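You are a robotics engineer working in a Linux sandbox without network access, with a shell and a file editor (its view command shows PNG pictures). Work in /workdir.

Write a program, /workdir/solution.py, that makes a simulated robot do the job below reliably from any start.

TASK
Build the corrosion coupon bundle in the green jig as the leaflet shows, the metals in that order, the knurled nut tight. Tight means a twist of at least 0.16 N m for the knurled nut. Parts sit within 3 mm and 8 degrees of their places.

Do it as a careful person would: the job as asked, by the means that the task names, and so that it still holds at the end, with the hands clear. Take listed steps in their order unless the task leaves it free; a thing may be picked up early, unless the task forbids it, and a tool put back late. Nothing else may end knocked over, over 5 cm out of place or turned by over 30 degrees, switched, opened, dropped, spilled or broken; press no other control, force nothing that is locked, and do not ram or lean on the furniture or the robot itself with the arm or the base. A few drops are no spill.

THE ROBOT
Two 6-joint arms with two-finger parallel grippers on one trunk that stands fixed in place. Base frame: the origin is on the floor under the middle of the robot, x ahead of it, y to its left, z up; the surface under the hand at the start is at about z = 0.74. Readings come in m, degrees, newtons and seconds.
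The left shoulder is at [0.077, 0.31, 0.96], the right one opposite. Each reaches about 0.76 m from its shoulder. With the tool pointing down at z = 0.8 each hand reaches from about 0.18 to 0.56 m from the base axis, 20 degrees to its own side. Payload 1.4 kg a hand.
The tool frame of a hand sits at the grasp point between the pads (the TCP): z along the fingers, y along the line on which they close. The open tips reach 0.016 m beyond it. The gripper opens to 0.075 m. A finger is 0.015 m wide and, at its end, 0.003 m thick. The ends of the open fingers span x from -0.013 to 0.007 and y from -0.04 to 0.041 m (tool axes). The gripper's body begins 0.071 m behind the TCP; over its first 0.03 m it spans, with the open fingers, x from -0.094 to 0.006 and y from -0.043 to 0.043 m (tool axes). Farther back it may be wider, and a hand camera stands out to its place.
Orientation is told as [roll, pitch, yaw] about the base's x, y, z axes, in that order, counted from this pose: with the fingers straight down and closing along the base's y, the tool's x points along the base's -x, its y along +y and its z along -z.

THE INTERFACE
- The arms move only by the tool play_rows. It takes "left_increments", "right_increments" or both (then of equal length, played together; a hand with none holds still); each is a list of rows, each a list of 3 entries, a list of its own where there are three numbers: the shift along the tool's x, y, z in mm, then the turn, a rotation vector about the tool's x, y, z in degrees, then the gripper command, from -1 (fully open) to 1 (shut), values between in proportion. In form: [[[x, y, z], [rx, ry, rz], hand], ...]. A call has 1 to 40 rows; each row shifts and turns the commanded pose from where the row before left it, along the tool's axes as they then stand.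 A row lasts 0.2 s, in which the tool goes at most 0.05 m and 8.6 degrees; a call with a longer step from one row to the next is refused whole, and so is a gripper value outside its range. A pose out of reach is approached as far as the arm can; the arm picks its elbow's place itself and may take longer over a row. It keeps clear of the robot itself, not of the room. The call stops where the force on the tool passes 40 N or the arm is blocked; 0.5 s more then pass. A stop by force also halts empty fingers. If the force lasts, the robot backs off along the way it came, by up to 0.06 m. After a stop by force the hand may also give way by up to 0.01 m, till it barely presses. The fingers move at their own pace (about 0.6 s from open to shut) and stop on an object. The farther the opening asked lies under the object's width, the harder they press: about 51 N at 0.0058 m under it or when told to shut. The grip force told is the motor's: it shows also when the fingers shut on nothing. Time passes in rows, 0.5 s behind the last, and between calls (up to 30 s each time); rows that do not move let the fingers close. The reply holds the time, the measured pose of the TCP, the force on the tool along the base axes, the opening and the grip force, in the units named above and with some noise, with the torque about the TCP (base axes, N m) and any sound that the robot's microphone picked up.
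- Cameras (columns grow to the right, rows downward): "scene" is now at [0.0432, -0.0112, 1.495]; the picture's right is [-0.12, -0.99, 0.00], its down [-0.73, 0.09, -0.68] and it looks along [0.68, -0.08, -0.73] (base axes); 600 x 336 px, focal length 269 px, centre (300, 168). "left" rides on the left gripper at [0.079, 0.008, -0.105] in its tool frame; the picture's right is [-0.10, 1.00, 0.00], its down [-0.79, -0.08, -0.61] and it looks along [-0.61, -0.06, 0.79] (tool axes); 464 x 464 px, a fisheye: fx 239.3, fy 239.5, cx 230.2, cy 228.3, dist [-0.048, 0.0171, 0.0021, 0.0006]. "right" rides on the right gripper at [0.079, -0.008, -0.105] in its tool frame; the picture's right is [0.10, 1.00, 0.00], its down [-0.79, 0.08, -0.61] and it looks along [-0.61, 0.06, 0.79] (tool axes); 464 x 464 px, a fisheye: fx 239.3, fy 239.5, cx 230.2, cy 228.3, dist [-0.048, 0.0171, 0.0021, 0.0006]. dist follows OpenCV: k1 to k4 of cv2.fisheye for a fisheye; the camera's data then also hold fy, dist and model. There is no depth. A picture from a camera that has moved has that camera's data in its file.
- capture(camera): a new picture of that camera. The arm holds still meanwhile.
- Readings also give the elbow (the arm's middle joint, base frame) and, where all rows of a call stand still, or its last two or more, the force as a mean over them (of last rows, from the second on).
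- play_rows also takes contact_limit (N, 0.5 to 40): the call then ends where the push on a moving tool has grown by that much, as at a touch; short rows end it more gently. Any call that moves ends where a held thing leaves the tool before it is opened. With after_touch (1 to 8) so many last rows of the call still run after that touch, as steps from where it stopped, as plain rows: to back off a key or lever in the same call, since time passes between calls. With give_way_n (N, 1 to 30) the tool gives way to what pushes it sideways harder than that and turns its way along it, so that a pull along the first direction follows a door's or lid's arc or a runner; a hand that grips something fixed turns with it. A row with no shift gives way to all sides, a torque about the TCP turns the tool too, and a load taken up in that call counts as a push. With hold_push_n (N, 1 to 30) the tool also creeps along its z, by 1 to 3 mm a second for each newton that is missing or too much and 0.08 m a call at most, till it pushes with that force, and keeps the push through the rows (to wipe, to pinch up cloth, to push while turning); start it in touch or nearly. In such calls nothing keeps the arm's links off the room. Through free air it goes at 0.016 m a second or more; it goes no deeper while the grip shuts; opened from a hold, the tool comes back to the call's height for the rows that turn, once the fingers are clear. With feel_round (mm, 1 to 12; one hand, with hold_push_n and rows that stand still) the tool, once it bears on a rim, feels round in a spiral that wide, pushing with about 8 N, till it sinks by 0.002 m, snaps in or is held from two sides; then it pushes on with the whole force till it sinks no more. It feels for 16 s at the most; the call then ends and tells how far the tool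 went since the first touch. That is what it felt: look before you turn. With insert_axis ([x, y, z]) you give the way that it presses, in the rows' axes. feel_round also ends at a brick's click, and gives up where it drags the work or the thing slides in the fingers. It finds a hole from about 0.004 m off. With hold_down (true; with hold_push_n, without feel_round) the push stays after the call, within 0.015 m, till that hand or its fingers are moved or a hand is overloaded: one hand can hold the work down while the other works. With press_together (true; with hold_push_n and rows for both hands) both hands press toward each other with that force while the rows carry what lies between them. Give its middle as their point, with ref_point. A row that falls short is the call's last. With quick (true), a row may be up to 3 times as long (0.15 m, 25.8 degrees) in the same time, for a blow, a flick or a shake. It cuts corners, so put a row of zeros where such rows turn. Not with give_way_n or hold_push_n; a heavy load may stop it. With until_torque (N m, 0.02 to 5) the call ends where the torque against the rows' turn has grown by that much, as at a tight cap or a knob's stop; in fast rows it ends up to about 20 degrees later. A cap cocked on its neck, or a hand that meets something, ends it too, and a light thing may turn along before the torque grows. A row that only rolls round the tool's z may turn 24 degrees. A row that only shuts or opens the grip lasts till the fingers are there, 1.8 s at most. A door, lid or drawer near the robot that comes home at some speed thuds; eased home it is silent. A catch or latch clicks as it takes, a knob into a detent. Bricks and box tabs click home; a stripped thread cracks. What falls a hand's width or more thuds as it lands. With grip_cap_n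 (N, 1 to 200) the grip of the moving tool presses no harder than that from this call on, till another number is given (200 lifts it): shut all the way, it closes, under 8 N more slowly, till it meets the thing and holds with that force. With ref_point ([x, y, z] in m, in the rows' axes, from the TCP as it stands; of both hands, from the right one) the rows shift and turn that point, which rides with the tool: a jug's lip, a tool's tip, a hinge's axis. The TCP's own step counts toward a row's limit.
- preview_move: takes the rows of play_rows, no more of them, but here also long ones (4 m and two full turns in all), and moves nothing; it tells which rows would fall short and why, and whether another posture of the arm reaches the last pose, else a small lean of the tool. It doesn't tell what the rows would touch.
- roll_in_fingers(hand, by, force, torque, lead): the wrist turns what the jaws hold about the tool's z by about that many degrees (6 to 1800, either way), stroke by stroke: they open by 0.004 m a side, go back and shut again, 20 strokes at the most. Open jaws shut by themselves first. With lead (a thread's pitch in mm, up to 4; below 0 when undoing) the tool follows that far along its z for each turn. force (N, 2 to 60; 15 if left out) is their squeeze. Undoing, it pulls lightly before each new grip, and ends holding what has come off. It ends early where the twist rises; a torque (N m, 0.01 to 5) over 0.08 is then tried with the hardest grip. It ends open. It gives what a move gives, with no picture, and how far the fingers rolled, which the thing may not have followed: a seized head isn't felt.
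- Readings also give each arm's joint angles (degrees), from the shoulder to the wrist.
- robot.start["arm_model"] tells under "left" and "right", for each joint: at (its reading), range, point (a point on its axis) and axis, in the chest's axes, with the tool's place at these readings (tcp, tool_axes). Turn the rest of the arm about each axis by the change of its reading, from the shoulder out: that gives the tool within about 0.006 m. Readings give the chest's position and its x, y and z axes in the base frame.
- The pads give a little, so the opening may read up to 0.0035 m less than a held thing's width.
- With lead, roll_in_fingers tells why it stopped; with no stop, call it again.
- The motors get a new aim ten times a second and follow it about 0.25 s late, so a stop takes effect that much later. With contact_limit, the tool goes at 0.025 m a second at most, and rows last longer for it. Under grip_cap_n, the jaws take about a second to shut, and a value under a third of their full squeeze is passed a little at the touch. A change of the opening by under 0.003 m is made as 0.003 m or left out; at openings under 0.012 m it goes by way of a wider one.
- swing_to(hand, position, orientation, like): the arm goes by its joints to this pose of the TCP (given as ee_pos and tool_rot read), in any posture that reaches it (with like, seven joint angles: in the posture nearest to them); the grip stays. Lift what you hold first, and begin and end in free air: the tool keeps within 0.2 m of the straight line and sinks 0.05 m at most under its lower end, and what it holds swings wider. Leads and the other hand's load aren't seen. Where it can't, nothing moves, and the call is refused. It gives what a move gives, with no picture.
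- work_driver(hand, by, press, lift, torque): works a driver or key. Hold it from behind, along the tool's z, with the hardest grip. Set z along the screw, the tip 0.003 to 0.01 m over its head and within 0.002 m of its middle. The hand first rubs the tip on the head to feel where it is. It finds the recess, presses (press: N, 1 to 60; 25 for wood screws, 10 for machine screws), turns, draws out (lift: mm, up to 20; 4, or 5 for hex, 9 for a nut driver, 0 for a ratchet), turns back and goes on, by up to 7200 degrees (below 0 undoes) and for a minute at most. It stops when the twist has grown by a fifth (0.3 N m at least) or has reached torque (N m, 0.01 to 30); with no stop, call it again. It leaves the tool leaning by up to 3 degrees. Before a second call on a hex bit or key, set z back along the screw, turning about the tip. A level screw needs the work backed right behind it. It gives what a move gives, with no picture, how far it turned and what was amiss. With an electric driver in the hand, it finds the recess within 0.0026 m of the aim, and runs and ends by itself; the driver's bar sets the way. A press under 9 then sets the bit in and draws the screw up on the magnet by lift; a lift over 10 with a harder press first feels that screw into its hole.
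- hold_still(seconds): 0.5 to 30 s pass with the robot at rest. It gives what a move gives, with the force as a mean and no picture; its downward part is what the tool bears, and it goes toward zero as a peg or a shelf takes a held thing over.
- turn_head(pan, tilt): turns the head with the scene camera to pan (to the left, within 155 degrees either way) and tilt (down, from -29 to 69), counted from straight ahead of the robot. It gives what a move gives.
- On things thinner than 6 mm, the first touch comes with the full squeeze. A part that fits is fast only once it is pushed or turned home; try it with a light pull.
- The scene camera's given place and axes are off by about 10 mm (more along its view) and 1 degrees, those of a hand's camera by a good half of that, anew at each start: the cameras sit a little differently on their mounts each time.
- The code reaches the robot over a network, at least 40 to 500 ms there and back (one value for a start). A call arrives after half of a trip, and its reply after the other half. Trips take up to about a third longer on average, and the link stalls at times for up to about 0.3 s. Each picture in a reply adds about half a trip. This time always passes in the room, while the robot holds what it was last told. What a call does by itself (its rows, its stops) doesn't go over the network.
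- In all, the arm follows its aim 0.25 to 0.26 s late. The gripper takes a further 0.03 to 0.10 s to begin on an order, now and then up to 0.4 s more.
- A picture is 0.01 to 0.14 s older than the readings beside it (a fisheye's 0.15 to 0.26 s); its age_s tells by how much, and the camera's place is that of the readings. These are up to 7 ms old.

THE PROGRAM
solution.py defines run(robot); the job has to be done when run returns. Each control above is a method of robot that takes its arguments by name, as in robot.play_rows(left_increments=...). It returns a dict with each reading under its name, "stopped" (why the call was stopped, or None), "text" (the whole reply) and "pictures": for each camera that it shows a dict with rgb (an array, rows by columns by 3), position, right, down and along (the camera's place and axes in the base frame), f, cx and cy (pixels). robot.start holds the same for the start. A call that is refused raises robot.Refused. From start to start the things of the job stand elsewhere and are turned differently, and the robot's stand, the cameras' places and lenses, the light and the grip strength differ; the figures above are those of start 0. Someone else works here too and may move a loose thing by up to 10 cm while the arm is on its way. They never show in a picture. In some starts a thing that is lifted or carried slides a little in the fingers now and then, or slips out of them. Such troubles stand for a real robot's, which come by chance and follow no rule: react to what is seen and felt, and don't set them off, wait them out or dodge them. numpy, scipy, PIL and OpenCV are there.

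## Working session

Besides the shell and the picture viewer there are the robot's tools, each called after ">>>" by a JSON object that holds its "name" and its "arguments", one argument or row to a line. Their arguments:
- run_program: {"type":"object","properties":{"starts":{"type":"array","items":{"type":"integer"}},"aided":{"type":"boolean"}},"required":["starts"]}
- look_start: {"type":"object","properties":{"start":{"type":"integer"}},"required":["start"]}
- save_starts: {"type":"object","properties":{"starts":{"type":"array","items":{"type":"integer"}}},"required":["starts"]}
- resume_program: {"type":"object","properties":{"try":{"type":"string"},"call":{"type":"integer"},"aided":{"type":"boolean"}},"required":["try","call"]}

Start 0 reads:
t: 0.0
left_ee_pos: [0.2732, 0.4445, 1.0149]
left_tool_rot: [0.4, 0.0, 0.6]
left_contact_force: [0.6, -0.2, -0.2]
left_moment: [0.01, 0.01, 0.0]
left_width: 0.075
left_grasp_force: 0.1
left_joint angles: [-29.2, 5.2, 0.0, 91.3, 83.4, 90.4, -28.6]
left_elbow: [0.0978, 0.321, 1.2229]
right_ee_pos: [0.2456, -0.4744, 1.0234]
right_tool_rot: [-0.5, 0.1, -0.5]
right_contact_force: [0.5, -1.0, 0.0]
right_moment: [-0.03, 0.03, -0.03]
right_width: 0.075
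right_grasp_force: 0.1
right_joint angles: [-37.0, 4.1, 0.0, 90.5, 85.2, 90.4, -36.5]
right_elbow: [0.0909, -0.3229, 1.223]
chest position: [-0.0, -0.0001, 0.9601]
chest axes: [[1.0, -0.0002, 0.0], [0.0002, 1.0, 0.0], [0.0, 0.0, 1.0]]
head pan, tilt: [-7.1, 47.1]
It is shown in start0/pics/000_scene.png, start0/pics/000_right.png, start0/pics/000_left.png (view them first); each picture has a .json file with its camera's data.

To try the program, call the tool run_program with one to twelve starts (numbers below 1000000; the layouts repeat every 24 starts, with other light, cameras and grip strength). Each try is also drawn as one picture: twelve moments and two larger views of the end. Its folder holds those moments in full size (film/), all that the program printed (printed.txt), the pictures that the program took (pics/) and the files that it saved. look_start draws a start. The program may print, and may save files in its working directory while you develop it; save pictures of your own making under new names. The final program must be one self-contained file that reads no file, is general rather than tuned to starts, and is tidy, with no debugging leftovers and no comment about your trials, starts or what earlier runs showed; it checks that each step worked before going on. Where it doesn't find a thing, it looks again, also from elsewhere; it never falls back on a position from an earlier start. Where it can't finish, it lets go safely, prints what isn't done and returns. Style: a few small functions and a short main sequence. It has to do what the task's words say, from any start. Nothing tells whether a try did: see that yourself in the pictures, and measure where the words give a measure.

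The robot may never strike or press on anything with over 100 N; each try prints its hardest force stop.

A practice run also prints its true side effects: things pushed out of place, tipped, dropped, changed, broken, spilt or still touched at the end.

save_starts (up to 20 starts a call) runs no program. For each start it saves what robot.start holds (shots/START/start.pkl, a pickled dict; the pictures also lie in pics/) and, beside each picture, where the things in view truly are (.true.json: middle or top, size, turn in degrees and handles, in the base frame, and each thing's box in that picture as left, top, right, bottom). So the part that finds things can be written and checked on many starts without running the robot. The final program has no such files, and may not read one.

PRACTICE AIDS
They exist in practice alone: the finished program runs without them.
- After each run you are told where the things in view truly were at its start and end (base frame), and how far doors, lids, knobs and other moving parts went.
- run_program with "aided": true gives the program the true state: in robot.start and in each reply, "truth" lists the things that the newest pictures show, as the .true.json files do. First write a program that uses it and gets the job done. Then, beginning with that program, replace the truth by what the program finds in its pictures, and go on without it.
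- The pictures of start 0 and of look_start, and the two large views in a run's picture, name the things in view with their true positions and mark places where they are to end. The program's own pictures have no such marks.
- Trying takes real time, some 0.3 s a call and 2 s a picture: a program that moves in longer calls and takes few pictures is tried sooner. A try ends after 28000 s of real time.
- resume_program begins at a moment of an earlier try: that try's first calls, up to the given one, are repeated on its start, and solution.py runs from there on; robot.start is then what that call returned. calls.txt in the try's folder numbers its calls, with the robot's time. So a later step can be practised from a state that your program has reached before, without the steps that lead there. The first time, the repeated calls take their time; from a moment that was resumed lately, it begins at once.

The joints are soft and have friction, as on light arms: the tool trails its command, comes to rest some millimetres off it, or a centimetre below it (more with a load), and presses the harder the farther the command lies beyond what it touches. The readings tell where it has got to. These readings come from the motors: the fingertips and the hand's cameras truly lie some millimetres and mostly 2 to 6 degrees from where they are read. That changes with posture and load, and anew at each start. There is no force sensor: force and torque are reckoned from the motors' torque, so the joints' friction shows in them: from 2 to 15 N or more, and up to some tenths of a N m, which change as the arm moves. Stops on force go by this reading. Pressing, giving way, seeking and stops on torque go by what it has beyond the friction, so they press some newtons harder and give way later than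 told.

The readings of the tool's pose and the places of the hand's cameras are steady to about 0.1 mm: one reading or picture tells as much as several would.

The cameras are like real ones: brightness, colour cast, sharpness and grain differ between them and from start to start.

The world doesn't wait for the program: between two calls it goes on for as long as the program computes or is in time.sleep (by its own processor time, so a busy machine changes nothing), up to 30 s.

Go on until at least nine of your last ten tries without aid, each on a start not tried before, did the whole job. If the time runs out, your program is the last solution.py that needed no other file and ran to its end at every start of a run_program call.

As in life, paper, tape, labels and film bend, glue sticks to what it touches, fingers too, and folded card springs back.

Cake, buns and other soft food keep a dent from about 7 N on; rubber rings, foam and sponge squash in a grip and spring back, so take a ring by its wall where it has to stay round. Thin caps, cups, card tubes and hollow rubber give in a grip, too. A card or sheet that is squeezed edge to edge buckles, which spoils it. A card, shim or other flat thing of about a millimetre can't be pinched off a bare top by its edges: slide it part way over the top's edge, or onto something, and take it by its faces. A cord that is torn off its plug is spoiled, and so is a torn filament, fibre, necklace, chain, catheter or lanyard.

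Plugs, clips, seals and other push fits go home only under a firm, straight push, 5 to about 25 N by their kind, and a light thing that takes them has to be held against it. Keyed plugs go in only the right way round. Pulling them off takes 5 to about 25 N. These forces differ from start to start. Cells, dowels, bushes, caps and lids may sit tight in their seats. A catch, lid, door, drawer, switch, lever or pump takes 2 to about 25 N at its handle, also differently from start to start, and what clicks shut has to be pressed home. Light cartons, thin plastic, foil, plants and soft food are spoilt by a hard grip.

```bash
cd /workdir; ls -laR . | head -50; cat start0/pics/*.json; nproc; free -g; python3 -V; pip list 2>/dev/null
```

```text
.:
total 16
drwxr-xr-x  4 agent agent 4096 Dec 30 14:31 .
drwxr-xr-x 22 root  root  4096 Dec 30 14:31 ..
drwxr-xr-x  2 agent agent 4096 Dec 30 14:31 pics
drwxr-xr-x  3 agent agent 4096 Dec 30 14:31 start0

./pics:
total 8
drwxr-xr-x 2 agent agent 4096 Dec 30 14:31 .
drwxr-xr-x 4 agent agent 4096 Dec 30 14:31 ..

./start0:
total 12
drwxr-xr-x 3 agent agent 4096 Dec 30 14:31 .
drwxr-xr-x 4 agent agent 4096 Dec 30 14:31 ..
drwxr-xr-x 2 agent agent 4096 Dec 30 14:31 pics

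./start0/pics:
total 792
drwxr-xr-x 2 agent agent   4096 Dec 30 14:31 .
drwxr-xr-x 3 agent agent   4096 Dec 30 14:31 ..
-rw-r--r-- 1 agent agent    274 Jan  1  1970 000_left.json
-rw-r--r-- 1 agent agent 277114 Jan  1  1970 000_left.png
-rw-r--r-- 1 agent agent    273 Jan  1  1970 000_right.json
-rw-r--r-- 1 agent agent 275351 Jan  1  1970 000_right.png
-rw-r--r-- 1 agent agent    199 Jan  1  1970 000_scene.json
-rw-r--r-- 1 agent agent 232711 Jan  1  1970 000_scene.png
{"position": [0.1939, 0.4509, 1.1193], "right": [0.0878, 0.9962, 0.0076], "down": [0.7881, -0.0741, 0.6111], "along": [0.6092, -0.0477, -0.7916], "f": 239.3, "cx": 230.2, "cy": 228.3, "fy": 239.5, "dist": [-0.048, 0.0171, 0.0021, 0.0006], "model": "fisheye", "age_s": 0.204}{"position": [0.1657, -0.4809, 1.1286], "right": [-0.0884, 0.996, -0.0078], "down": [0.7889, 0.0748, 0.6099], "along": [0.608, 0.0477, -0.7925], "f": 239.3, "cx": 230.2, "cy": 228.3, "fy": 239.5, "dist": [-0.048, 0.0171, 0.0021, 0.0006], "model": "fisheye", "age_s": 0.236}{"position": [0.0432, -0.0112, 1.495], "right": [-0.1244, -0.9922, 0.0], "down": [-0.7267, 0.0911, -0.6809], "along": [0.6756, -0.0847, -0.7324], "f": 269.1, "cx": 300.0, "cy": 168.0, "age_s": 0.041}2
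               total        used        free      shared  buff/cache   available
Mem:               3           0           3           0           0           3
Swap:              0           0           0
Python 3.13.15
```

View /workdir/start0/pics/000_scene.png

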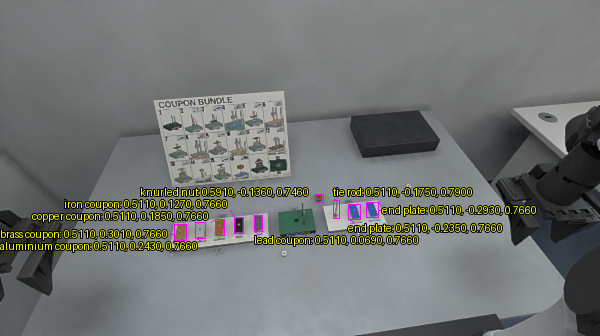

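View /workdir/start0/pics/000_right.png

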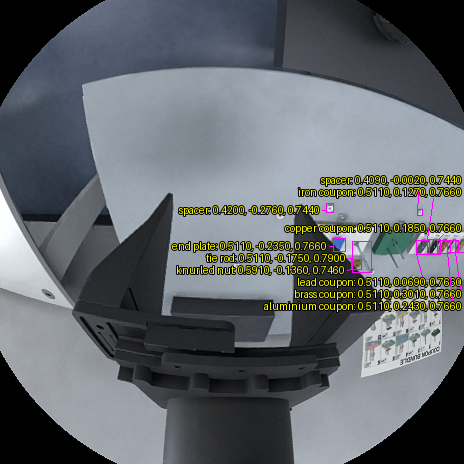

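View /workdir/start0/pics/000_left.png

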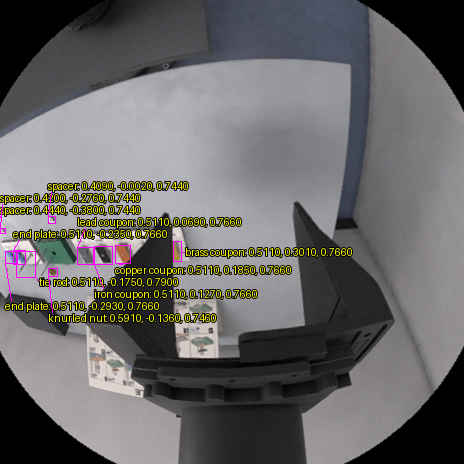

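>>> {"name": "save_starts", "arguments": {
  "starts": [0,1,2,3,4,5,6,7,8,9,10,11]
}}

```text
shots/0: start.pkl, pics/000_scene.true.json, pics/000_right.true.json, pics/000_left.true.json
shots/1: start.pkl, pics/000_scene.true.json, pics/000_right.true.json, pics/000_left.true.json
shots/2: start.pkl, pics/000_scene.true.json, pics/000_right.true.json, pics/000_left.true.json
shots/3: start.pkl, pics/000_scene.true.json, pics/000_right.true.json, pics/000_left.true.json
shots/4: start.pkl, pics/000_scene.true.json, pics/000_right.true.json, pics/000_left.true.json
shots/5: start.pkl, pics/000_scene.true.json, pics/000_right.true.json, pics/000_left.true.json
shots/6: start.pkl, pics/000_scene.true.json, pics/000_right.true.json, pics/000_left.true.json
shots/7: start.pkl, pics/000_scene.true.json, pics/000_right.true.json, pics/000_left.true.json
shots/8: start.pkl, pics/000_scene.true.json, pics/000_right.true.json, pics/000_left.true.json
shots/9: start.pkl, pics/000_scene.true.json, pics/000_right.true.json, pics/000_left.true.json
shots/10: start.pkl, pics/000_scene.true.json, pics/000_right.true.json, pics/000_left.true.json
shots/11: start.pkl, pics/000_scene.true.json, pics/000_right.true.json, pics/000_left.true.json
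```

```bash
cd /workdir; python3 -c "
import numpy, scipy, cv2, PIL
print(numpy.__version__, scipy.__version__, cv2.__version__, PIL.__version__)"; python3 -c "import sklearn" ; python3 -c "import torch"; python3 -c "import matplotlib"; which gcc g++; ls -R shots | head -40
```

```text
2.3.5 1.16.1 4.12.0 12.3.0
shots:
0
1
10
11
2
3
4
5
6
7
8
9

shots/0:
pics
start.pkl

shots/0/pics:
000_left.json
000_left.png
000_left.true.json
000_right.json
000_right.png
000_right.true.json
000_scene.json
000_scene.png
000_scene.true.json

shots/1:
pics
start.pkl

shots/1/pics:
000_left.json
000_left.png
000_left.true.json
000_right.json
000_right.png
000_right.true.jsonTraceback (most recent call last):
  File "<string>", line 1, in <module>
    import sklearn
ModuleNotFoundError: No module named 'sklearn'
Traceback (most recent call last):
  File "<string>", line 1, in <module>
    import torch
ModuleNotFoundError: No module named 'torch'
Traceback (most recent call last):
  File "<string>", line 1, in <module>
    import matplotlib
ModuleNotFoundError: No module named 'matplotlib'
which: no gcc in (/usr/local/sbin:/usr/local/bin:/usr/sbin:/usr/bin:/sbin:/bin)
which: no g++ in (/usr/local/sbin:/usr/local/bin:/usr/sbin:/usr/bin:/sbin:/bin)
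```

>>> {"name": "save_starts", "arguments": {
  "starts": [12,13,14,15,16,17,18,19,20,21,22,23]
}}

```text
shots/12: start.pkl, pics/000_scene.true.json, pics/000_right.true.json, pics/000_left.true.json
shots/13: start.pkl, pics/000_scene.true.json, pics/000_right.true.json, pics/000_left.true.json
shots/14: start.pkl, pics/000_scene.true.json, pics/000_right.true.json, pics/000_left.true.json
shots/15: start.pkl, pics/000_scene.true.json, pics/000_right.true.json, pics/000_left.true.json
shots/16: start.pkl, pics/000_scene.true.json, pics/000_right.true.json, pics/000_left.true.json
shots/17: start.pkl, pics/000_scene.true.json, pics/000_right.true.json, pics/000_left.true.json
shots/18: start.pkl, pics/000_scene.true.json, pics/000_right.true.json, pics/000_left.true.json
shots/19: start.pkl, pics/000_scene.true.json, pics/000_right.true.json, pics/000_left.true.json
shots/20: start.pkl, pics/000_scene.true.json, pics/000_right.true.json, pics/000_left.true.json
shots/21: start.pkl, pics/000_scene.true.json, pics/000_right.true.json, pics/000_left.true.json
shots/22: start.pkl, pics/000_scene.true.json, pics/000_right.true.json, pics/000_left.true.json
shots/23: start.pkl, pics/000_scene.true.json, pics/000_right.true.json, pics/000_left.true.json
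```

```bash
cd /workdir; cat shots/0/pics/000_scene.true.json; echo; python3 -c "
import pickle
s=pickle.load(open('shots/0/start.pkl','rb'))
for k,v in s.items():
    if k=='pictures':
        for c,p in v.items(): print(c,{a:(b if a!='rgb' else b.shape) for a,b in p.items()})
    else: print(k,v)
"
```

```text
{"time_s": 0.0, "things": [{"name": "tie rod", "centre": [0.511, -0.175, 0.79], "size": [0.013, 0.015, 0.094], "yaw": -90.0, "tilt": 0, "foot_top_z": [0.743, 0.837], "box": [333, 200, 339, 218]}, {"name": "end plate", "centre": [0.511, -0.235, 0.766], "size": [0.051, 0.025, 0.003], "yaw": 0.0, "tilt": 0, "foot_top_z": [0.764, 0.767], "box": [348, 204, 360, 219]}, {"name": "copper coupon", "centre": [0.511, 0.185, 0.766], "size": [0.051, 0.025, 0.003], "yaw": 0.0, "tilt": 0, "foot_top_z": [0.764, 0.767], "box": [215, 219, 224, 235]}, {"name": "spacer", "centre": [0.444, -0.38, 0.744], "size": [0.014, 0.014, 0.008], "yaw": -129.0, "tilt": 0, "foot_top_z": [0.74, 0.748]}, {"name": "lead coupon", "centre": [0.511, 0.069, 0.766], "size": [0.051, 0.025, 0.003], "yaw": 0.0, "tilt": 0, "foot_top_z": [0.764, 0.767], "box": [254, 215, 262, 231]}, {"name": "spacer", "centre": [0.42, -0.276, 0.744], "size": [0.014, 0.014, 0.008], "yaw": -74.0, "tilt": 0, "foot_top_z": [0.74, 0.748]}, {"name": "brass coupon", "centre": [0.511, 0.301, 0.766], "size": [0.051, 0.025, 0.003], "yaw": 0.0, "tilt": 0, "foot_top_z": [0.764, 0.767], "box": [174, 224, 186, 240]}, {"name": "iron coupon", "centre": [0.511, 0.127, 0.766], "size": [0.051, 0.025, 0.003], "yaw": 0.0, "tilt": 0, "foot_top_z": [0.764, 0.767], "box": [234, 217, 243, 233]}, {"name": "spacer", "centre": [0.409, -0.002, 0.744], "size": [0.014, 0.014, 0.008], "yaw": -167.0, "tilt": 0, "foot_top_z": [0.74, 0.748]}, {"name": "aluminium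 coupon", "centre": [0.511, 0.243, 0.766], "size": [0.051, 0.025, 0.003], "yaw": 0.0, "tilt": 0, "foot_top_z": [0.764, 0.767], "box": [195, 222, 205, 238]}, {"name": "end plate", "centre": [0.511, -0.293, 0.766], "size": [0.051, 0.025, 0.003], "yaw": 0.0, "tilt": 0, "foot_top_z": [0.764, 0.767], "box": [366, 202, 378, 217]}, {"name": "knurled nut", "centre": [0.591, -0.136, 0.746], "size": [0.026, 0.026, 0.013], "yaw": -152.0, "tilt": 0, "foot_top_z": [0.74, 0.753], "box": [315, 194, 323, 202]}]}
stopped None
text t: 0.0
left_ee_pos: [0.2732, 0.4445, 1.0149]
left_tool_rot: [0.4, 0.0, 0.6]
left_contact_force: [0.6, -0.2, -0.2]
left_moment: [0.01, 0.01, 0.0]
left_width: 0.075
left_grasp_force: 0.1
left_joint angles: [-29.2, 5.2, 0.0, 91.3, 83.4, 90.4, -28.6]
left_elbow: [0.0978, 0.321, 1.2229]
right_ee_pos: [0.2456, -0.4744, 1.0234]
right_tool_rot: [-0.5, 0.1, -0.5]
right_contact_force: [0.5, -1.0, 0.0]
right_moment: [-0.03, 0.03, -0.03]
right_width: 0.075
right_grasp_force: 0.1
right_joint angles: [-37.0, 4.1, 0.0, 90.5, 85.2, 90.4, -36.5]
right_elbow: [0.0909, -0.3229, 1.223]
chest position: [-0.0, -0.0001, 0.9601]
chest axes: [[1.0, -0.0002, 0.0], [0.0002, 1.0, 0.0], [0.0, 0.0, 1.0]]
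head pan, tilt: [-7.1, 47.1]
t 0.0
left_ee_pos [0.2732, 0.4445, 1.0149]
left_tool_rot [0.4, 0.0, 0.6]
left_contact_force [0.6, -0.2, -0.2]
left_moment [0.01, 0.01, 0.0]
left_width 0.075
left_grasp_force 0.1
left_joint angles [-29.2, 5.2, 0.0, 91.3, 83.4, 90.4, -28.6]
left_elbow [0.0978, 0.321, 1.2229]
right_ee_pos [0.2456, -0.4744, 1.0234]
right_tool_rot [-0.5, 0.1, -0.5]
right_contact_force [0.5, -1.0, 0.0]
right_moment [-0.03, 0.03, -0.03]
right_width 0.075
right_grasp_force 0.1
right_joint angles [-37.0, 4.1, 0.0, 90.5, 85.2, 90.4, -36.5]
right_elbow [0.0909, -0.3229, 1.223]
chest position [-0.0, -0.0001, 0.9601]
chest axes [[1.0, -0.0002, 0.0], [0.0002, 1.0, 0.0], [0.0, 0.0, 1.0]]
head pan, tilt [-7.1, 47.1]
scene {'position': array([ 0.0432, -0.0112,  1.495 ]), 'right': array([-0.1244, -0.9922,  0.    ]), 'down': array([-0.7267,  0.0911, -0.6809]), 'along': array([ 0.6756, -0.0847, -0.7324]), 'f': 269.1, 'cx': 300.0, 'cy': 168.0, 'age_s': 0.041, 'rgb': (336, 600, 3)}
right {'position': array([ 0.1657, -0.4809,  1.1286]), 'right': array([-0.0884,  0.996 , -0.0078]), 'down': array([0.7889, 0.0748, 0.6099]), 'along': array([ 0.608 ,  0.0477, -0.7925]), 'f': 239.3, 'cx': 230.2, 'cy': 228.3, 'fy': 239.5, 'dist': array([-0.048 ,  0.0171,  0.0021,  0.0006]), 'model': 'fisheye', 'age_s': 0.236, 'rgb': (464, 464, 3)}
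left {'position': array([0.1939, 0.4509, 1.1193]), 'right': array([0.0878, 0.9962, 0.0076]), 'down': array([ 0.7881, -0.0741,  0.6111]), 'along': array([ 0.6092, -0.0477, -0.7916]), 'f': 239.3, 'cx': 230.2, 'cy': 228.3, 'fy': 239.5, 'dist': array([-0.048 ,  0.0171,  0.0021,  0.0006]), 'model': 'fisheye', 'age_s': 0.204, 'rgb': (464, 464, 3)}
arm_model {'left': {'at': [-29.2, 5.19, 0.0, 91.27, 83.36, 90.41, -28.6], 'range': [[-148.0, 173.0], [-88.0, 118.0], [0.0, 0.0], [2.0, 175.0], [-88.0, 88.0], [2.0, 178.0], [-118.0, 118.0]], 'point': [[0.06, 0.3, -0.0409], [0.0775, 0.3097, 0.0], [0.0775, 0.3097, 0.0], [0.0983, 0.3214, 0.2629], [0.3167, 0.4435, 0.2949], [0.3514, 0.4629, 0.2211], [0.3169, 0.4439, 0.1856]], 'axis': [[0.0, 0.0, -1.0], [-0.4879, 0.8729, 0.0], [0.0, 0.0, 0.0], [-0.4879, 0.8729, 0.0], [-0.4879, 0.8729, 0.0], [0.8729, 0.4879, 0.0031], [0.0007, -0.0077, 1.0]], 'slides': [False, False, False, False, False, False, False], 'tcp': [0.2728, 0.4444, 0.0547], 'tool_axes': [[-0.9999, -0.0105, 0.0007], [-0.0105, 0.9999, 0.0077], [-0.0007, 0.0077, -1.0]]}, 'right': {'at': [-36.99, 4.05, 0.0, 90.51, 85.24, 90.44, -36.51], 'range': [[-148.0, 173.0], [-88.0, 118.0], [0.0, 0.0], [2.0, 175.0], [-88.0, 88.0], [2.0, 178.0], [-118.0, 118.0]], 'point': [[0.06, -0.3, -0.0409], [0.076, -0.312, 0.0], [0.076, -0.312, 0.0], [0.0909, -0.3232, 0.2633], [0.2898, -0.473, 0.3037], [0.3215, -0.497, 0.2298], [0.2899, -0.4735, 0.1944]], 'axis': [[0.0, 0.0, 1.0], [0.6016, 0.7988, 0.0], [0.0, 0.0, 0.0], [0.6016, 0.7988, 0.0], [0.6016, 0.7988, 0.0], [-0.7988, 0.6016, -0.0034], [-0.0019, -0.0082, -1.0]], 'slides': [False, False, False, False, False, False, False], 'tcp': [0.2457, -0.4742, 0.0634], 'tool_axes': [[-1.0, 0.0084, 0.0019], [0.0084, 0.9999, -0.0082], [-0.0019, -0.0082, -1.0]]}}
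```

```bash
cd /workdir; mkdir -p v; cat > mont.py <<'E'
import pickle, numpy as np, cv2
ims=[]
for i in range(24):
    s=pickle.load(open(f'shots/{i}/start.pkl','rb'))
    im=s['pictures']['scene']['rgb'].copy()
    cv2.putText(im,str(i),(5,20),0,0.7,(255,255,0),2)
    ims.append(im)
for k in range(2):
    m=np.vstack([np.hstack(ims[k*12+r*3:k*12+r*3+3]) for r in range(4)])
    cv2.imwrite(f'v/scenes{k}.png',m[...,::-1])
s=pickle.load(open(f'shots/0/start.pkl','rb'))
im=s['pictures']['scene']['rgb'][80:270,140:420]
cv2.imwrite('v/s0.png',cv2.resize(im,None,fx=5,fy=5,interpolation=cv2.INTER_CUBIC)[...,::-1])
E
python3 mont.py
```

```text
(no output)
```

View /workdir/v/scenes0.png

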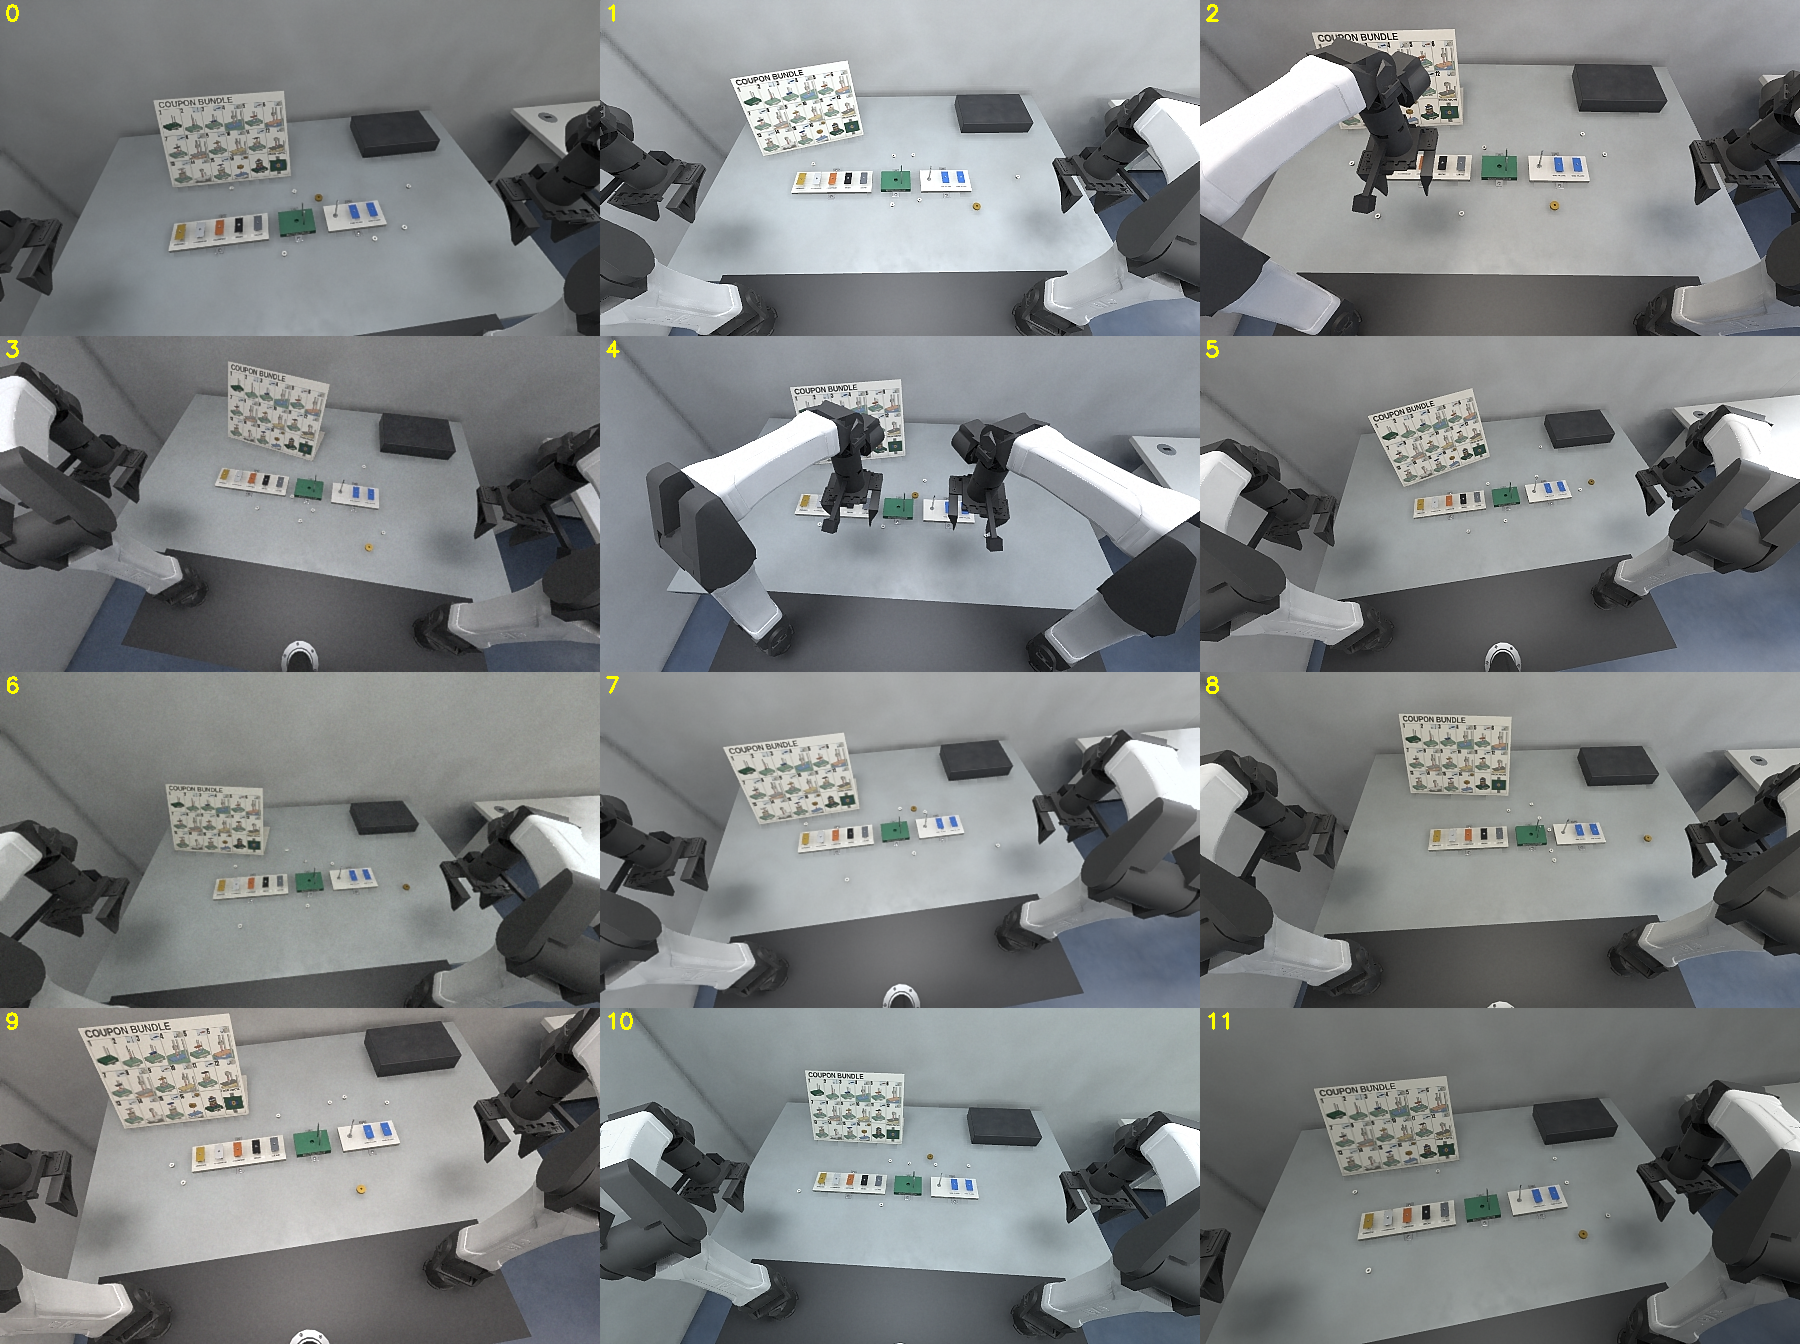

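View /workdir/v/s0.png

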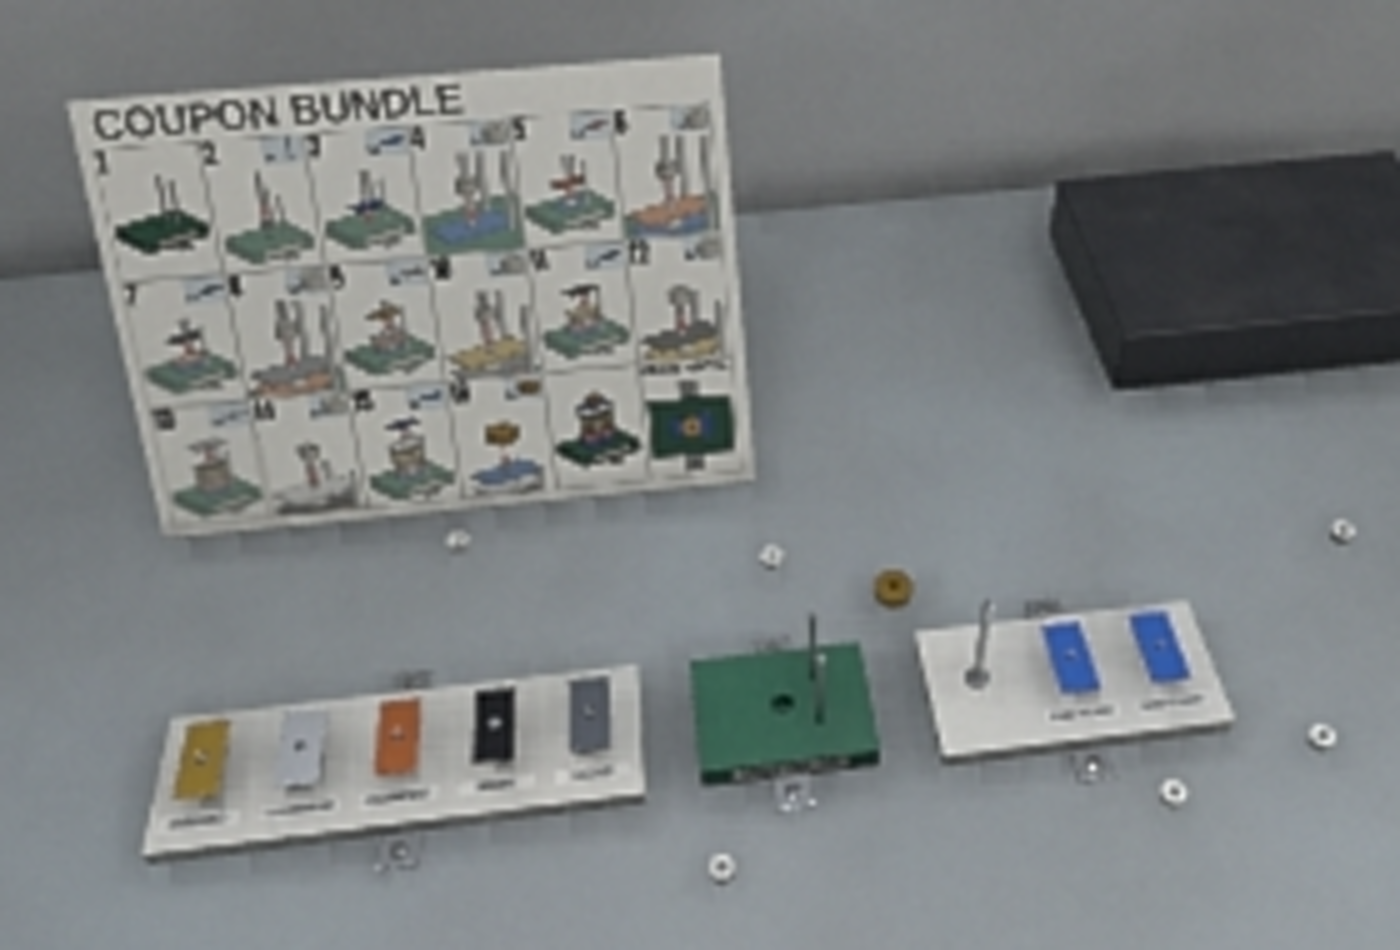

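```bash
cd /workdir; cat > tr.py <<'E'
import json,glob
for i in range(24):
    T={}
    for c in ['scene','left','right']:
        for t in json.load(open(f'shots/{i}/pics/000_{c}.true.json'))['things']:
            T[(t['name'],tuple(t['centre']))]=t
    print(i)
    for k in sorted(T):
        t=T[k]
        if t['name'] in('spacer',):continue
        print('   ',t['name'],t['centre'],t['size'],t['yaw'],t['foot_top_z'])
    print('    spacers',[k[1][:2] for k in sorted(T) if k[0]=='spacer'])
E
python3 tr.py | head -70; python3 tr.py | grep -E "tie rod|spacers|nut"
```

```text
0
    aluminium coupon [0.511, 0.243, 0.766] [0.051, 0.025, 0.003] 0.0 [0.764, 0.767]
    brass coupon [0.511, 0.301, 0.766] [0.051, 0.025, 0.003] 0.0 [0.764, 0.767]
    copper coupon [0.511, 0.185, 0.766] [0.051, 0.025, 0.003] 0.0 [0.764, 0.767]
    end plate [0.511, -0.293, 0.766] [0.051, 0.025, 0.003] 0.0 [0.764, 0.767]
    end plate [0.511, -0.235, 0.766] [0.051, 0.025, 0.003] 0.0 [0.764, 0.767]
    iron coupon [0.511, 0.127, 0.766] [0.051, 0.025, 0.003] 0.0 [0.764, 0.767]
    knurled nut [0.591, -0.136, 0.746] [0.026, 0.026, 0.013] -152.0 [0.74, 0.753]
    lead coupon [0.511, 0.069, 0.766] [0.051, 0.025, 0.003] 0.0 [0.764, 0.767]
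    tie rod [0.511, -0.175, 0.79] [0.013, 0.015, 0.094] -90.0 [0.743, 0.837]
    spacers [(0.409, -0.002), (0.42, -0.276), (0.444, -0.38)]
1
    aluminium coupon [0.511, 0.293, 0.766] [0.051, 0.025, 0.003] 0.0 [0.764, 0.767]
    brass coupon [0.511, 0.351, 0.766] [0.051, 0.025, 0.003] 0.0 [0.764, 0.767]
    copper coupon [0.511, 0.235, 0.766] [0.051, 0.025, 0.003] 0.0 [0.764, 0.767]
    end plate [0.511, -0.243, 0.766] [0.051, 0.025, 0.003] 0.0 [0.764, 0.767]
    end plate [0.511, -0.185, 0.766] [0.051, 0.025, 0.003] 0.0 [0.764, 0.767]
    iron coupon [0.511, 0.177, 0.766] [0.051, 0.025, 0.003] 0.0 [0.764, 0.767]
    knurled nut [0.398, -0.284, 0.746] [0.026, 0.026, 0.013] -117.0 [0.74, 0.753]
    lead coupon [0.511, 0.119, 0.766] [0.051, 0.025, 0.003] 0.0 [0.764, 0.767]
    tie rod [0.511, -0.125, 0.79] [0.013, 0.015, 0.094] -90.0 [0.743, 0.837]
    spacers [(0.41, 0.012), (0.427, -0.085), (0.521, -0.468)]
2
    aluminium coupon [0.511, 0.293, 0.766] [0.051, 0.025, 0.003] 0.0 [0.764, 0.767]
    brass coupon [0.511, 0.351, 0.766] [0.051, 0.025, 0.003] 0.0 [0.764, 0.767]
    copper coupon [0.511, 0.235, 0.766] [0.051, 0.025, 0.003] 0.0 [0.764, 0.767]
    end plate [0.511, -0.243, 0.766] [0.051, 0.025, 0.003] 0.0 [0.764, 0.767]
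    end plate [0.511, -0.185, 0.766] [0.051, 0.025, 0.003] 0.0 [0.764, 0.767]
    iron coupon [0.511, 0.177, 0.766] [0.051, 0.025, 0.003] 0.0 [0.764, 0.767]
    knurled nut [0.378, -0.162, 0.746] [0.026, 0.026, 0.013] 164.0 [0.74, 0.753]
    lead coupon [0.511, 0.119, 0.766] [0.051, 0.025, 0.003] 0.0 [0.764, 0.767]
    tie rod [0.511, -0.125, 0.79] [0.013, 0.015, 0.094] -90.0 [0.743, 0.837]
    spacers [(0.341, 0.343), (0.351, 0.106), (0.518, 0.469)]
3
    aluminium coupon [0.511, 0.343, 0.766] [0.051, 0.025, 0.003] 0.0 [0.764, 0.767]
    brass coupon [0.511, 0.401, 0.766] [0.051, 0.025, 0.003] 0.0 [0.764, 0.767]
    copper coupon [0.511, 0.285, 0.766] [0.051, 0.025, 0.003] 0.0 [0.764, 0.767]
    end plate [0.511, -0.193, 0.766] [0.051, 0.025, 0.003] 0.0 [0.764, 0.767]
    end plate [0.511, -0.135, 0.766] [0.051, 0.025, 0.003] 0.0 [0.764, 0.767]
    iron coupon [0.511, 0.227, 0.766] [0.051, 0.025, 0.003] 0.0 [0.764, 0.767]
    knurled nut [0.3, -0.19, 0.746] [0.026, 0.026, 0.013] -98.0 [0.74, 0.753]
    lead coupon [0.511, 0.169, 0.766] [0.051, 0.025, 0.003] 0.0 [0.764, 0.767]
    tie rod [0.511, -0.075, 0.79] [0.013, 0.015, 0.094] -90.0 [0.743, 0.837]
    spacers [(0.363, 0.063), (0.365, -0.243), (0.39, 0.235), (0.415, 0.022), (0.463, 0.112)]
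4
    aluminium coupon [0.511, 0.343, 0.766] [0.051, 0.025, 0.003] 0.0 [0.764, 0.767]
    brass coupon [0.511, 0.401, 0.766] [0.051, 0.025, 0.003] 0.0 [0.764, 0.767]
    copper coupon [0.511, 0.285, 0.766] [0.051, 0.025, 0.003] 0.0 [0.764, 0.767]
    end plate [0.511, -0.193, 0.766] [0.051, 0.025, 0.003] 0.0 [0.764, 0.767]
    end plate [0.511, -0.135, 0.766] [0.051, 0.025, 0.003] 0.0 [0.764, 0.767]
    iron coupon [0.511, 0.227, 0.766] [0.051, 0.025, 0.003] 0.0 [0.764, 0.767]
    knurled nut [0.572, -0.011, 0.746] [0.026, 0.026, 0.013] -122.0 [0.74, 0.753]
    lead coupon [0.511, 0.169, 0.766] [0.051, 0.025, 0.003] 0.0 [0.764, 0.767]
    tie rod [0.511, -0.075, 0.79] [0.013, 0.015, 0.094] -90.0 [0.743, 0.837]
    spacers [(0.413, -0.262), (0.425, 0.329), (0.428, 0.1)]
5
    aluminium coupon [0.511, 0.193, 0.766] [0.051, 0.025, 0.003] 0.0 [0.764, 0.767]
    brass coupon [0.511, 0.251, 0.766] [0.051, 0.025, 0.003] 0.0 [0.764, 0.767]
    copper coupon [0.511, 0.135, 0.766] [0.051, 0.025, 0.003] 0.0 [0.764, 0.767]
    end plate [0.511, -0.343, 0.766] [0.051, 0.025, 0.003] 0.0 [0.764, 0.767]
    end plate [0.511, -0.285, 0.766] [0.051, 0.025, 0.003] 0.0 [0.764, 0.767]
    iron coupon [0.511, 0.077, 0.766] [0.051, 0.025, 0.003] 0.0 [0.764, 0.767]
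    knurled nut [0.525, -0.491, 0.746] [0.026, 0.026, 0.013] 94.0 [0.74, 0.753]
    lead coupon [0.511, 0.019, 0.766] [0.051, 0.025, 0.003] 0.0 [0.764, 0.767]
    tie rod [0.511, -0.225, 0.79] [0.013, 0.015, 0.094] -90.0 [0.743, 0.837]
    spacers [(0.37, 0.069), (0.393, -0.082), (0.496, -0.428)]
6
    aluminium coupon [0.511, 0.193, 0.766] [0.051, 0.025, 0.003] 0.0 [0.764, 0.767]
    brass coupon [0.511, 0.251, 0.766] [0.051, 0.025, 0.003] 0.0 [0.764, 0.767]
    copper coupon [0.511, 0.135, 0.766] [0.051, 0.025, 0.003] 0.0 [0.764, 0.767]
    knurled nut [0.591, -0.136, 0.746] [0.026, 0.026, 0.013] -152.0 [0.74, 0.753]
    tie rod [0.511, -0.175, 0.79] [0.013, 0.015, 0.094] -90.0 [0.743, 0.837]
    spacers [(0.409, -0.002), (0.42, -0.276), (0.444, -0.38)]
    knurled nut [0.398, -0.284, 0.746] [0.026, 0.026, 0.013] -117.0 [0.74, 0.753]
    tie rod [0.511, -0.125, 0.79] [0.013, 0.015, 0.094] -90.0 [0.743, 0.837]
    spacers [(0.41, 0.012), (0.427, -0.085), (0.521, -0.468)]
    knurled nut [0.378, -0.162, 0.746] [0.026, 0.026, 0.013] 164.0 [0.74, 0.753]
    tie rod [0.511, -0.125, 0.79] [0.013, 0.015, 0.094] -90.0 [0.743, 0.837]
    spacers [(0.341, 0.343), (0.351, 0.106), (0.518, 0.469)]
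    knurled nut [0.3, -0.19, 0.746] [0.026, 0.026, 0.013] -98.0 [0.74, 0.753]
    tie rod [0.511, -0.075, 0.79] [0.013, 0.015, 0.094] -90.0 [0.743, 0.837]
    spacers [(0.363, 0.063), (0.365, -0.243), (0.39, 0.235), (0.415, 0.022), (0.463, 0.112)]
    knurled nut [0.572, -0.011, 0.746] [0.026, 0.026, 0.013] -122.0 [0.74, 0.753]
    tie rod [0.511, -0.075, 0.79] [0.013, 0.015, 0.094] -90.0 [0.743, 0.837]
    spacers [(0.413, -0.262), (0.425, 0.329), (0.428, 0.1)]
    knurled nut [0.525, -0.491, 0.746] [0.026, 0.026, 0.013] 94.0 [0.74, 0.753]
    tie rod [0.511, -0.225, 0.79] [0.013, 0.015, 0.094] -90.0 [0.743, 0.837]
    spacers [(0.37, 0.069), (0.393, -0.082), (0.496, -0.428)]
    knurled nut [0.447, -0.494, 0.746] [0.026, 0.026, 0.013] -168.0 [0.74, 0.753]
    tie rod [0.511, -0.225, 0.79] [0.013, 0.015, 0.094] -90.0 [0.743, 0.837]
    spacers [(0.35, 0.166), (0.403, -0.082)]
    knurled nut [0.613, -0.146, 0.746] [0.026, 0.026, 0.013] -19.0 [0.74, 0.753]
    tie rod [0.511, -0.175, 0.79] [0.013, 0.015, 0.094] -90.0 [0.743, 0.837]
    spacers [(0.327, 0.145), (0.389, -0.443), (0.399, -0.111), (0.596, 0.314)]
    knurled nut [0.47, -0.595, 0.746] [0.026, 0.026, 0.013] -3.0 [0.74, 0.753]
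    tie rod [0.511, -0.275, 0.79] [0.013, 0.015, 0.094] -90.0 [0.743, 0.837]
    spacers [(0.398, -0.221), (0.438, -0.217)]
    knurled nut [0.324, -0.216, 0.746] [0.026, 0.026, 0.013] 101.0 [0.74, 0.753]
    tie rod [0.511, -0.225, 0.79] [0.013, 0.015, 0.094] -90.0 [0.743, 0.837]
    spacers [(0.429, 0.307)]
    knurled nut [0.665, -0.093, 0.746] [0.026, 0.026, 0.013] 21.0 [0.74, 0.753]
    tie rod [0.511, -0.125, 0.79] [0.013, 0.015, 0.094] -90.0 [0.743, 0.837]
    spacers [(0.414, 0.1), (0.456, 0.437)]
    knurled nut [0.357, -0.339, 0.746] [0.026, 0.026, 0.013] 143.0 [0.74, 0.753]
    tie rod [0.511, -0.175, 0.79] [0.013, 0.015, 0.094] -90.0 [0.743, 0.837]
    spacers [(0.361, 0.288), (0.407, -0.445)]
    knurled nut [0.406, -0.088, 0.746] [0.026, 0.026, 0.013] 104.0 [0.74, 0.753]
    tie rod [0.511, -0.225, 0.79] [0.013, 0.015, 0.094] -90.0 [0.743, 0.837]
    spacers [(0.381, 0.223), (0.398, 0.142)]
    knurled nut [0.779, -0.332, 0.746] [0.026, 0.026, 0.013] -2.0 [0.74, 0.753]
    tie rod [0.511, -0.225, 0.79] [0.013, 0.015, 0.094] -90.0 [0.743, 0.837]
    spacers [(0.316, 0.19), (0.421, 0.267), (0.444, -0.156)]
    knurled nut [0.636, -0.244, 0.746] [0.026, 0.026, 0.013] -78.0 [0.74, 0.753]
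    tie rod [0.511, -0.225, 0.79] [0.013, 0.015, 0.094] -90.0 [0.743, 0.837]
    spacers [(0.385, -0.356), (0.398, 0.121)]
    knurled nut [0.422, -0.156, 0.746] [0.026, 0.026, 0.013] 98.0 [0.74, 0.753]
    tie rod [0.511, -0.225, 0.79] [0.013, 0.015, 0.094] -90.0 [0.743, 0.837]
    spacers [(0.38, -0.37), (0.451, -0.472), (0.464, 0.319)]
    knurled nut [0.721, -0.224, 0.746] [0.026, 0.026, 0.013] 126.0 [0.74, 0.753]
    tie rod [0.511, -0.125, 0.79] [0.013, 0.015, 0.094] -90.0 [0.743, 0.837]
    spacers [(0.431, 0.047), (0.462, -0.318), (0.508, -0.439), (0.548, -0.376)]
    knurled nut [0.597, -0.285, 0.746] [0.026, 0.026, 0.013] 174.0 [0.74, 0.753]
    tie rod [0.511, -0.175, 0.79] [0.013, 0.015, 0.094] -90.0 [0.743, 0.837]
    spacers [(0.334, -0.023), (0.402, -0.436)]
    knurled nut [0.362, -0.292, 0.746] [0.026, 0.026, 0.013] -27.0 [0.74, 0.753]
    tie rod [0.511, -0.225, 0.79] [0.013, 0.015, 0.094] -90.0 [0.743, 0.837]
    spacers [(0.374, -0.198), (0.41, 0.173), (0.456, -0.041)]
    knurled nut [0.631, -0.273, 0.746] [0.026, 0.026, 0.013] 42.0 [0.74, 0.753]
    tie rod [0.511, -0.275, 0.79] [0.013, 0.015, 0.094] -90.0 [0.743, 0.837]
    spacers [(0.373, 0.22), (0.406, -0.103), (0.469, -0.082)]
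    knurled nut [0.403, -0.453, 0.746] [0.026, 0.026, 0.013] -51.0 [0.74, 0.753]
    tie rod [0.511, -0.175, 0.79] [0.013, 0.015, 0.094] -90.0 [0.743, 0.837]
    spacers [(0.412, -0.087), (0.579, -0.014), (0.611, -0.044), (0.66, -0.429)]
    knurled nut [0.6, -0.14, 0.746] [0.026, 0.026, 0.013] -134.0 [0.74, 0.753]
    tie rod [0.511, -0.125, 0.79] [0.013, 0.015, 0.094] -90.0 [0.743, 0.837]
    spacers [(0.337, -0.206), (0.34, 0.329), (0.365, -0.03), (0.41, 0.171)]
    knurled nut [0.61, -0.259, 0.746] [0.026, 0.026, 0.013] -18.0 [0.74, 0.753]
    tie rod [0.511, -0.125, 0.79] [0.013, 0.015, 0.094] -90.0 [0.743, 0.837]
    spacers [(0.349, 0.237), (0.397, -0.027), (0.571, 0.407)]
    knurled nut [0.44, -0.577, 0.746] [0.026, 0.026, 0.013] 20.0 [0.74, 0.753]
    tie rod [0.511, -0.275, 0.79] [0.013, 0.015, 0.094] -90.0 [0.743, 0.837]
    spacers [(0.337, -0.067), (0.433, -0.423)]Traceback (most recent call last):
  File "/workdir/tr.py", line 11, in <module>
    print('   ',t['name'],t['centre'],t['size'],t['yaw'],t['foot_top_z'])
    ~~~~~^^^^^^^^^^^^^^^^^^^^^^^^^^^^^^^^^^^^^^^^^^^^^^^^^^^^^^^^^^^^^^^^
BrokenPipeError: [Errno 32] Broken pipe
```

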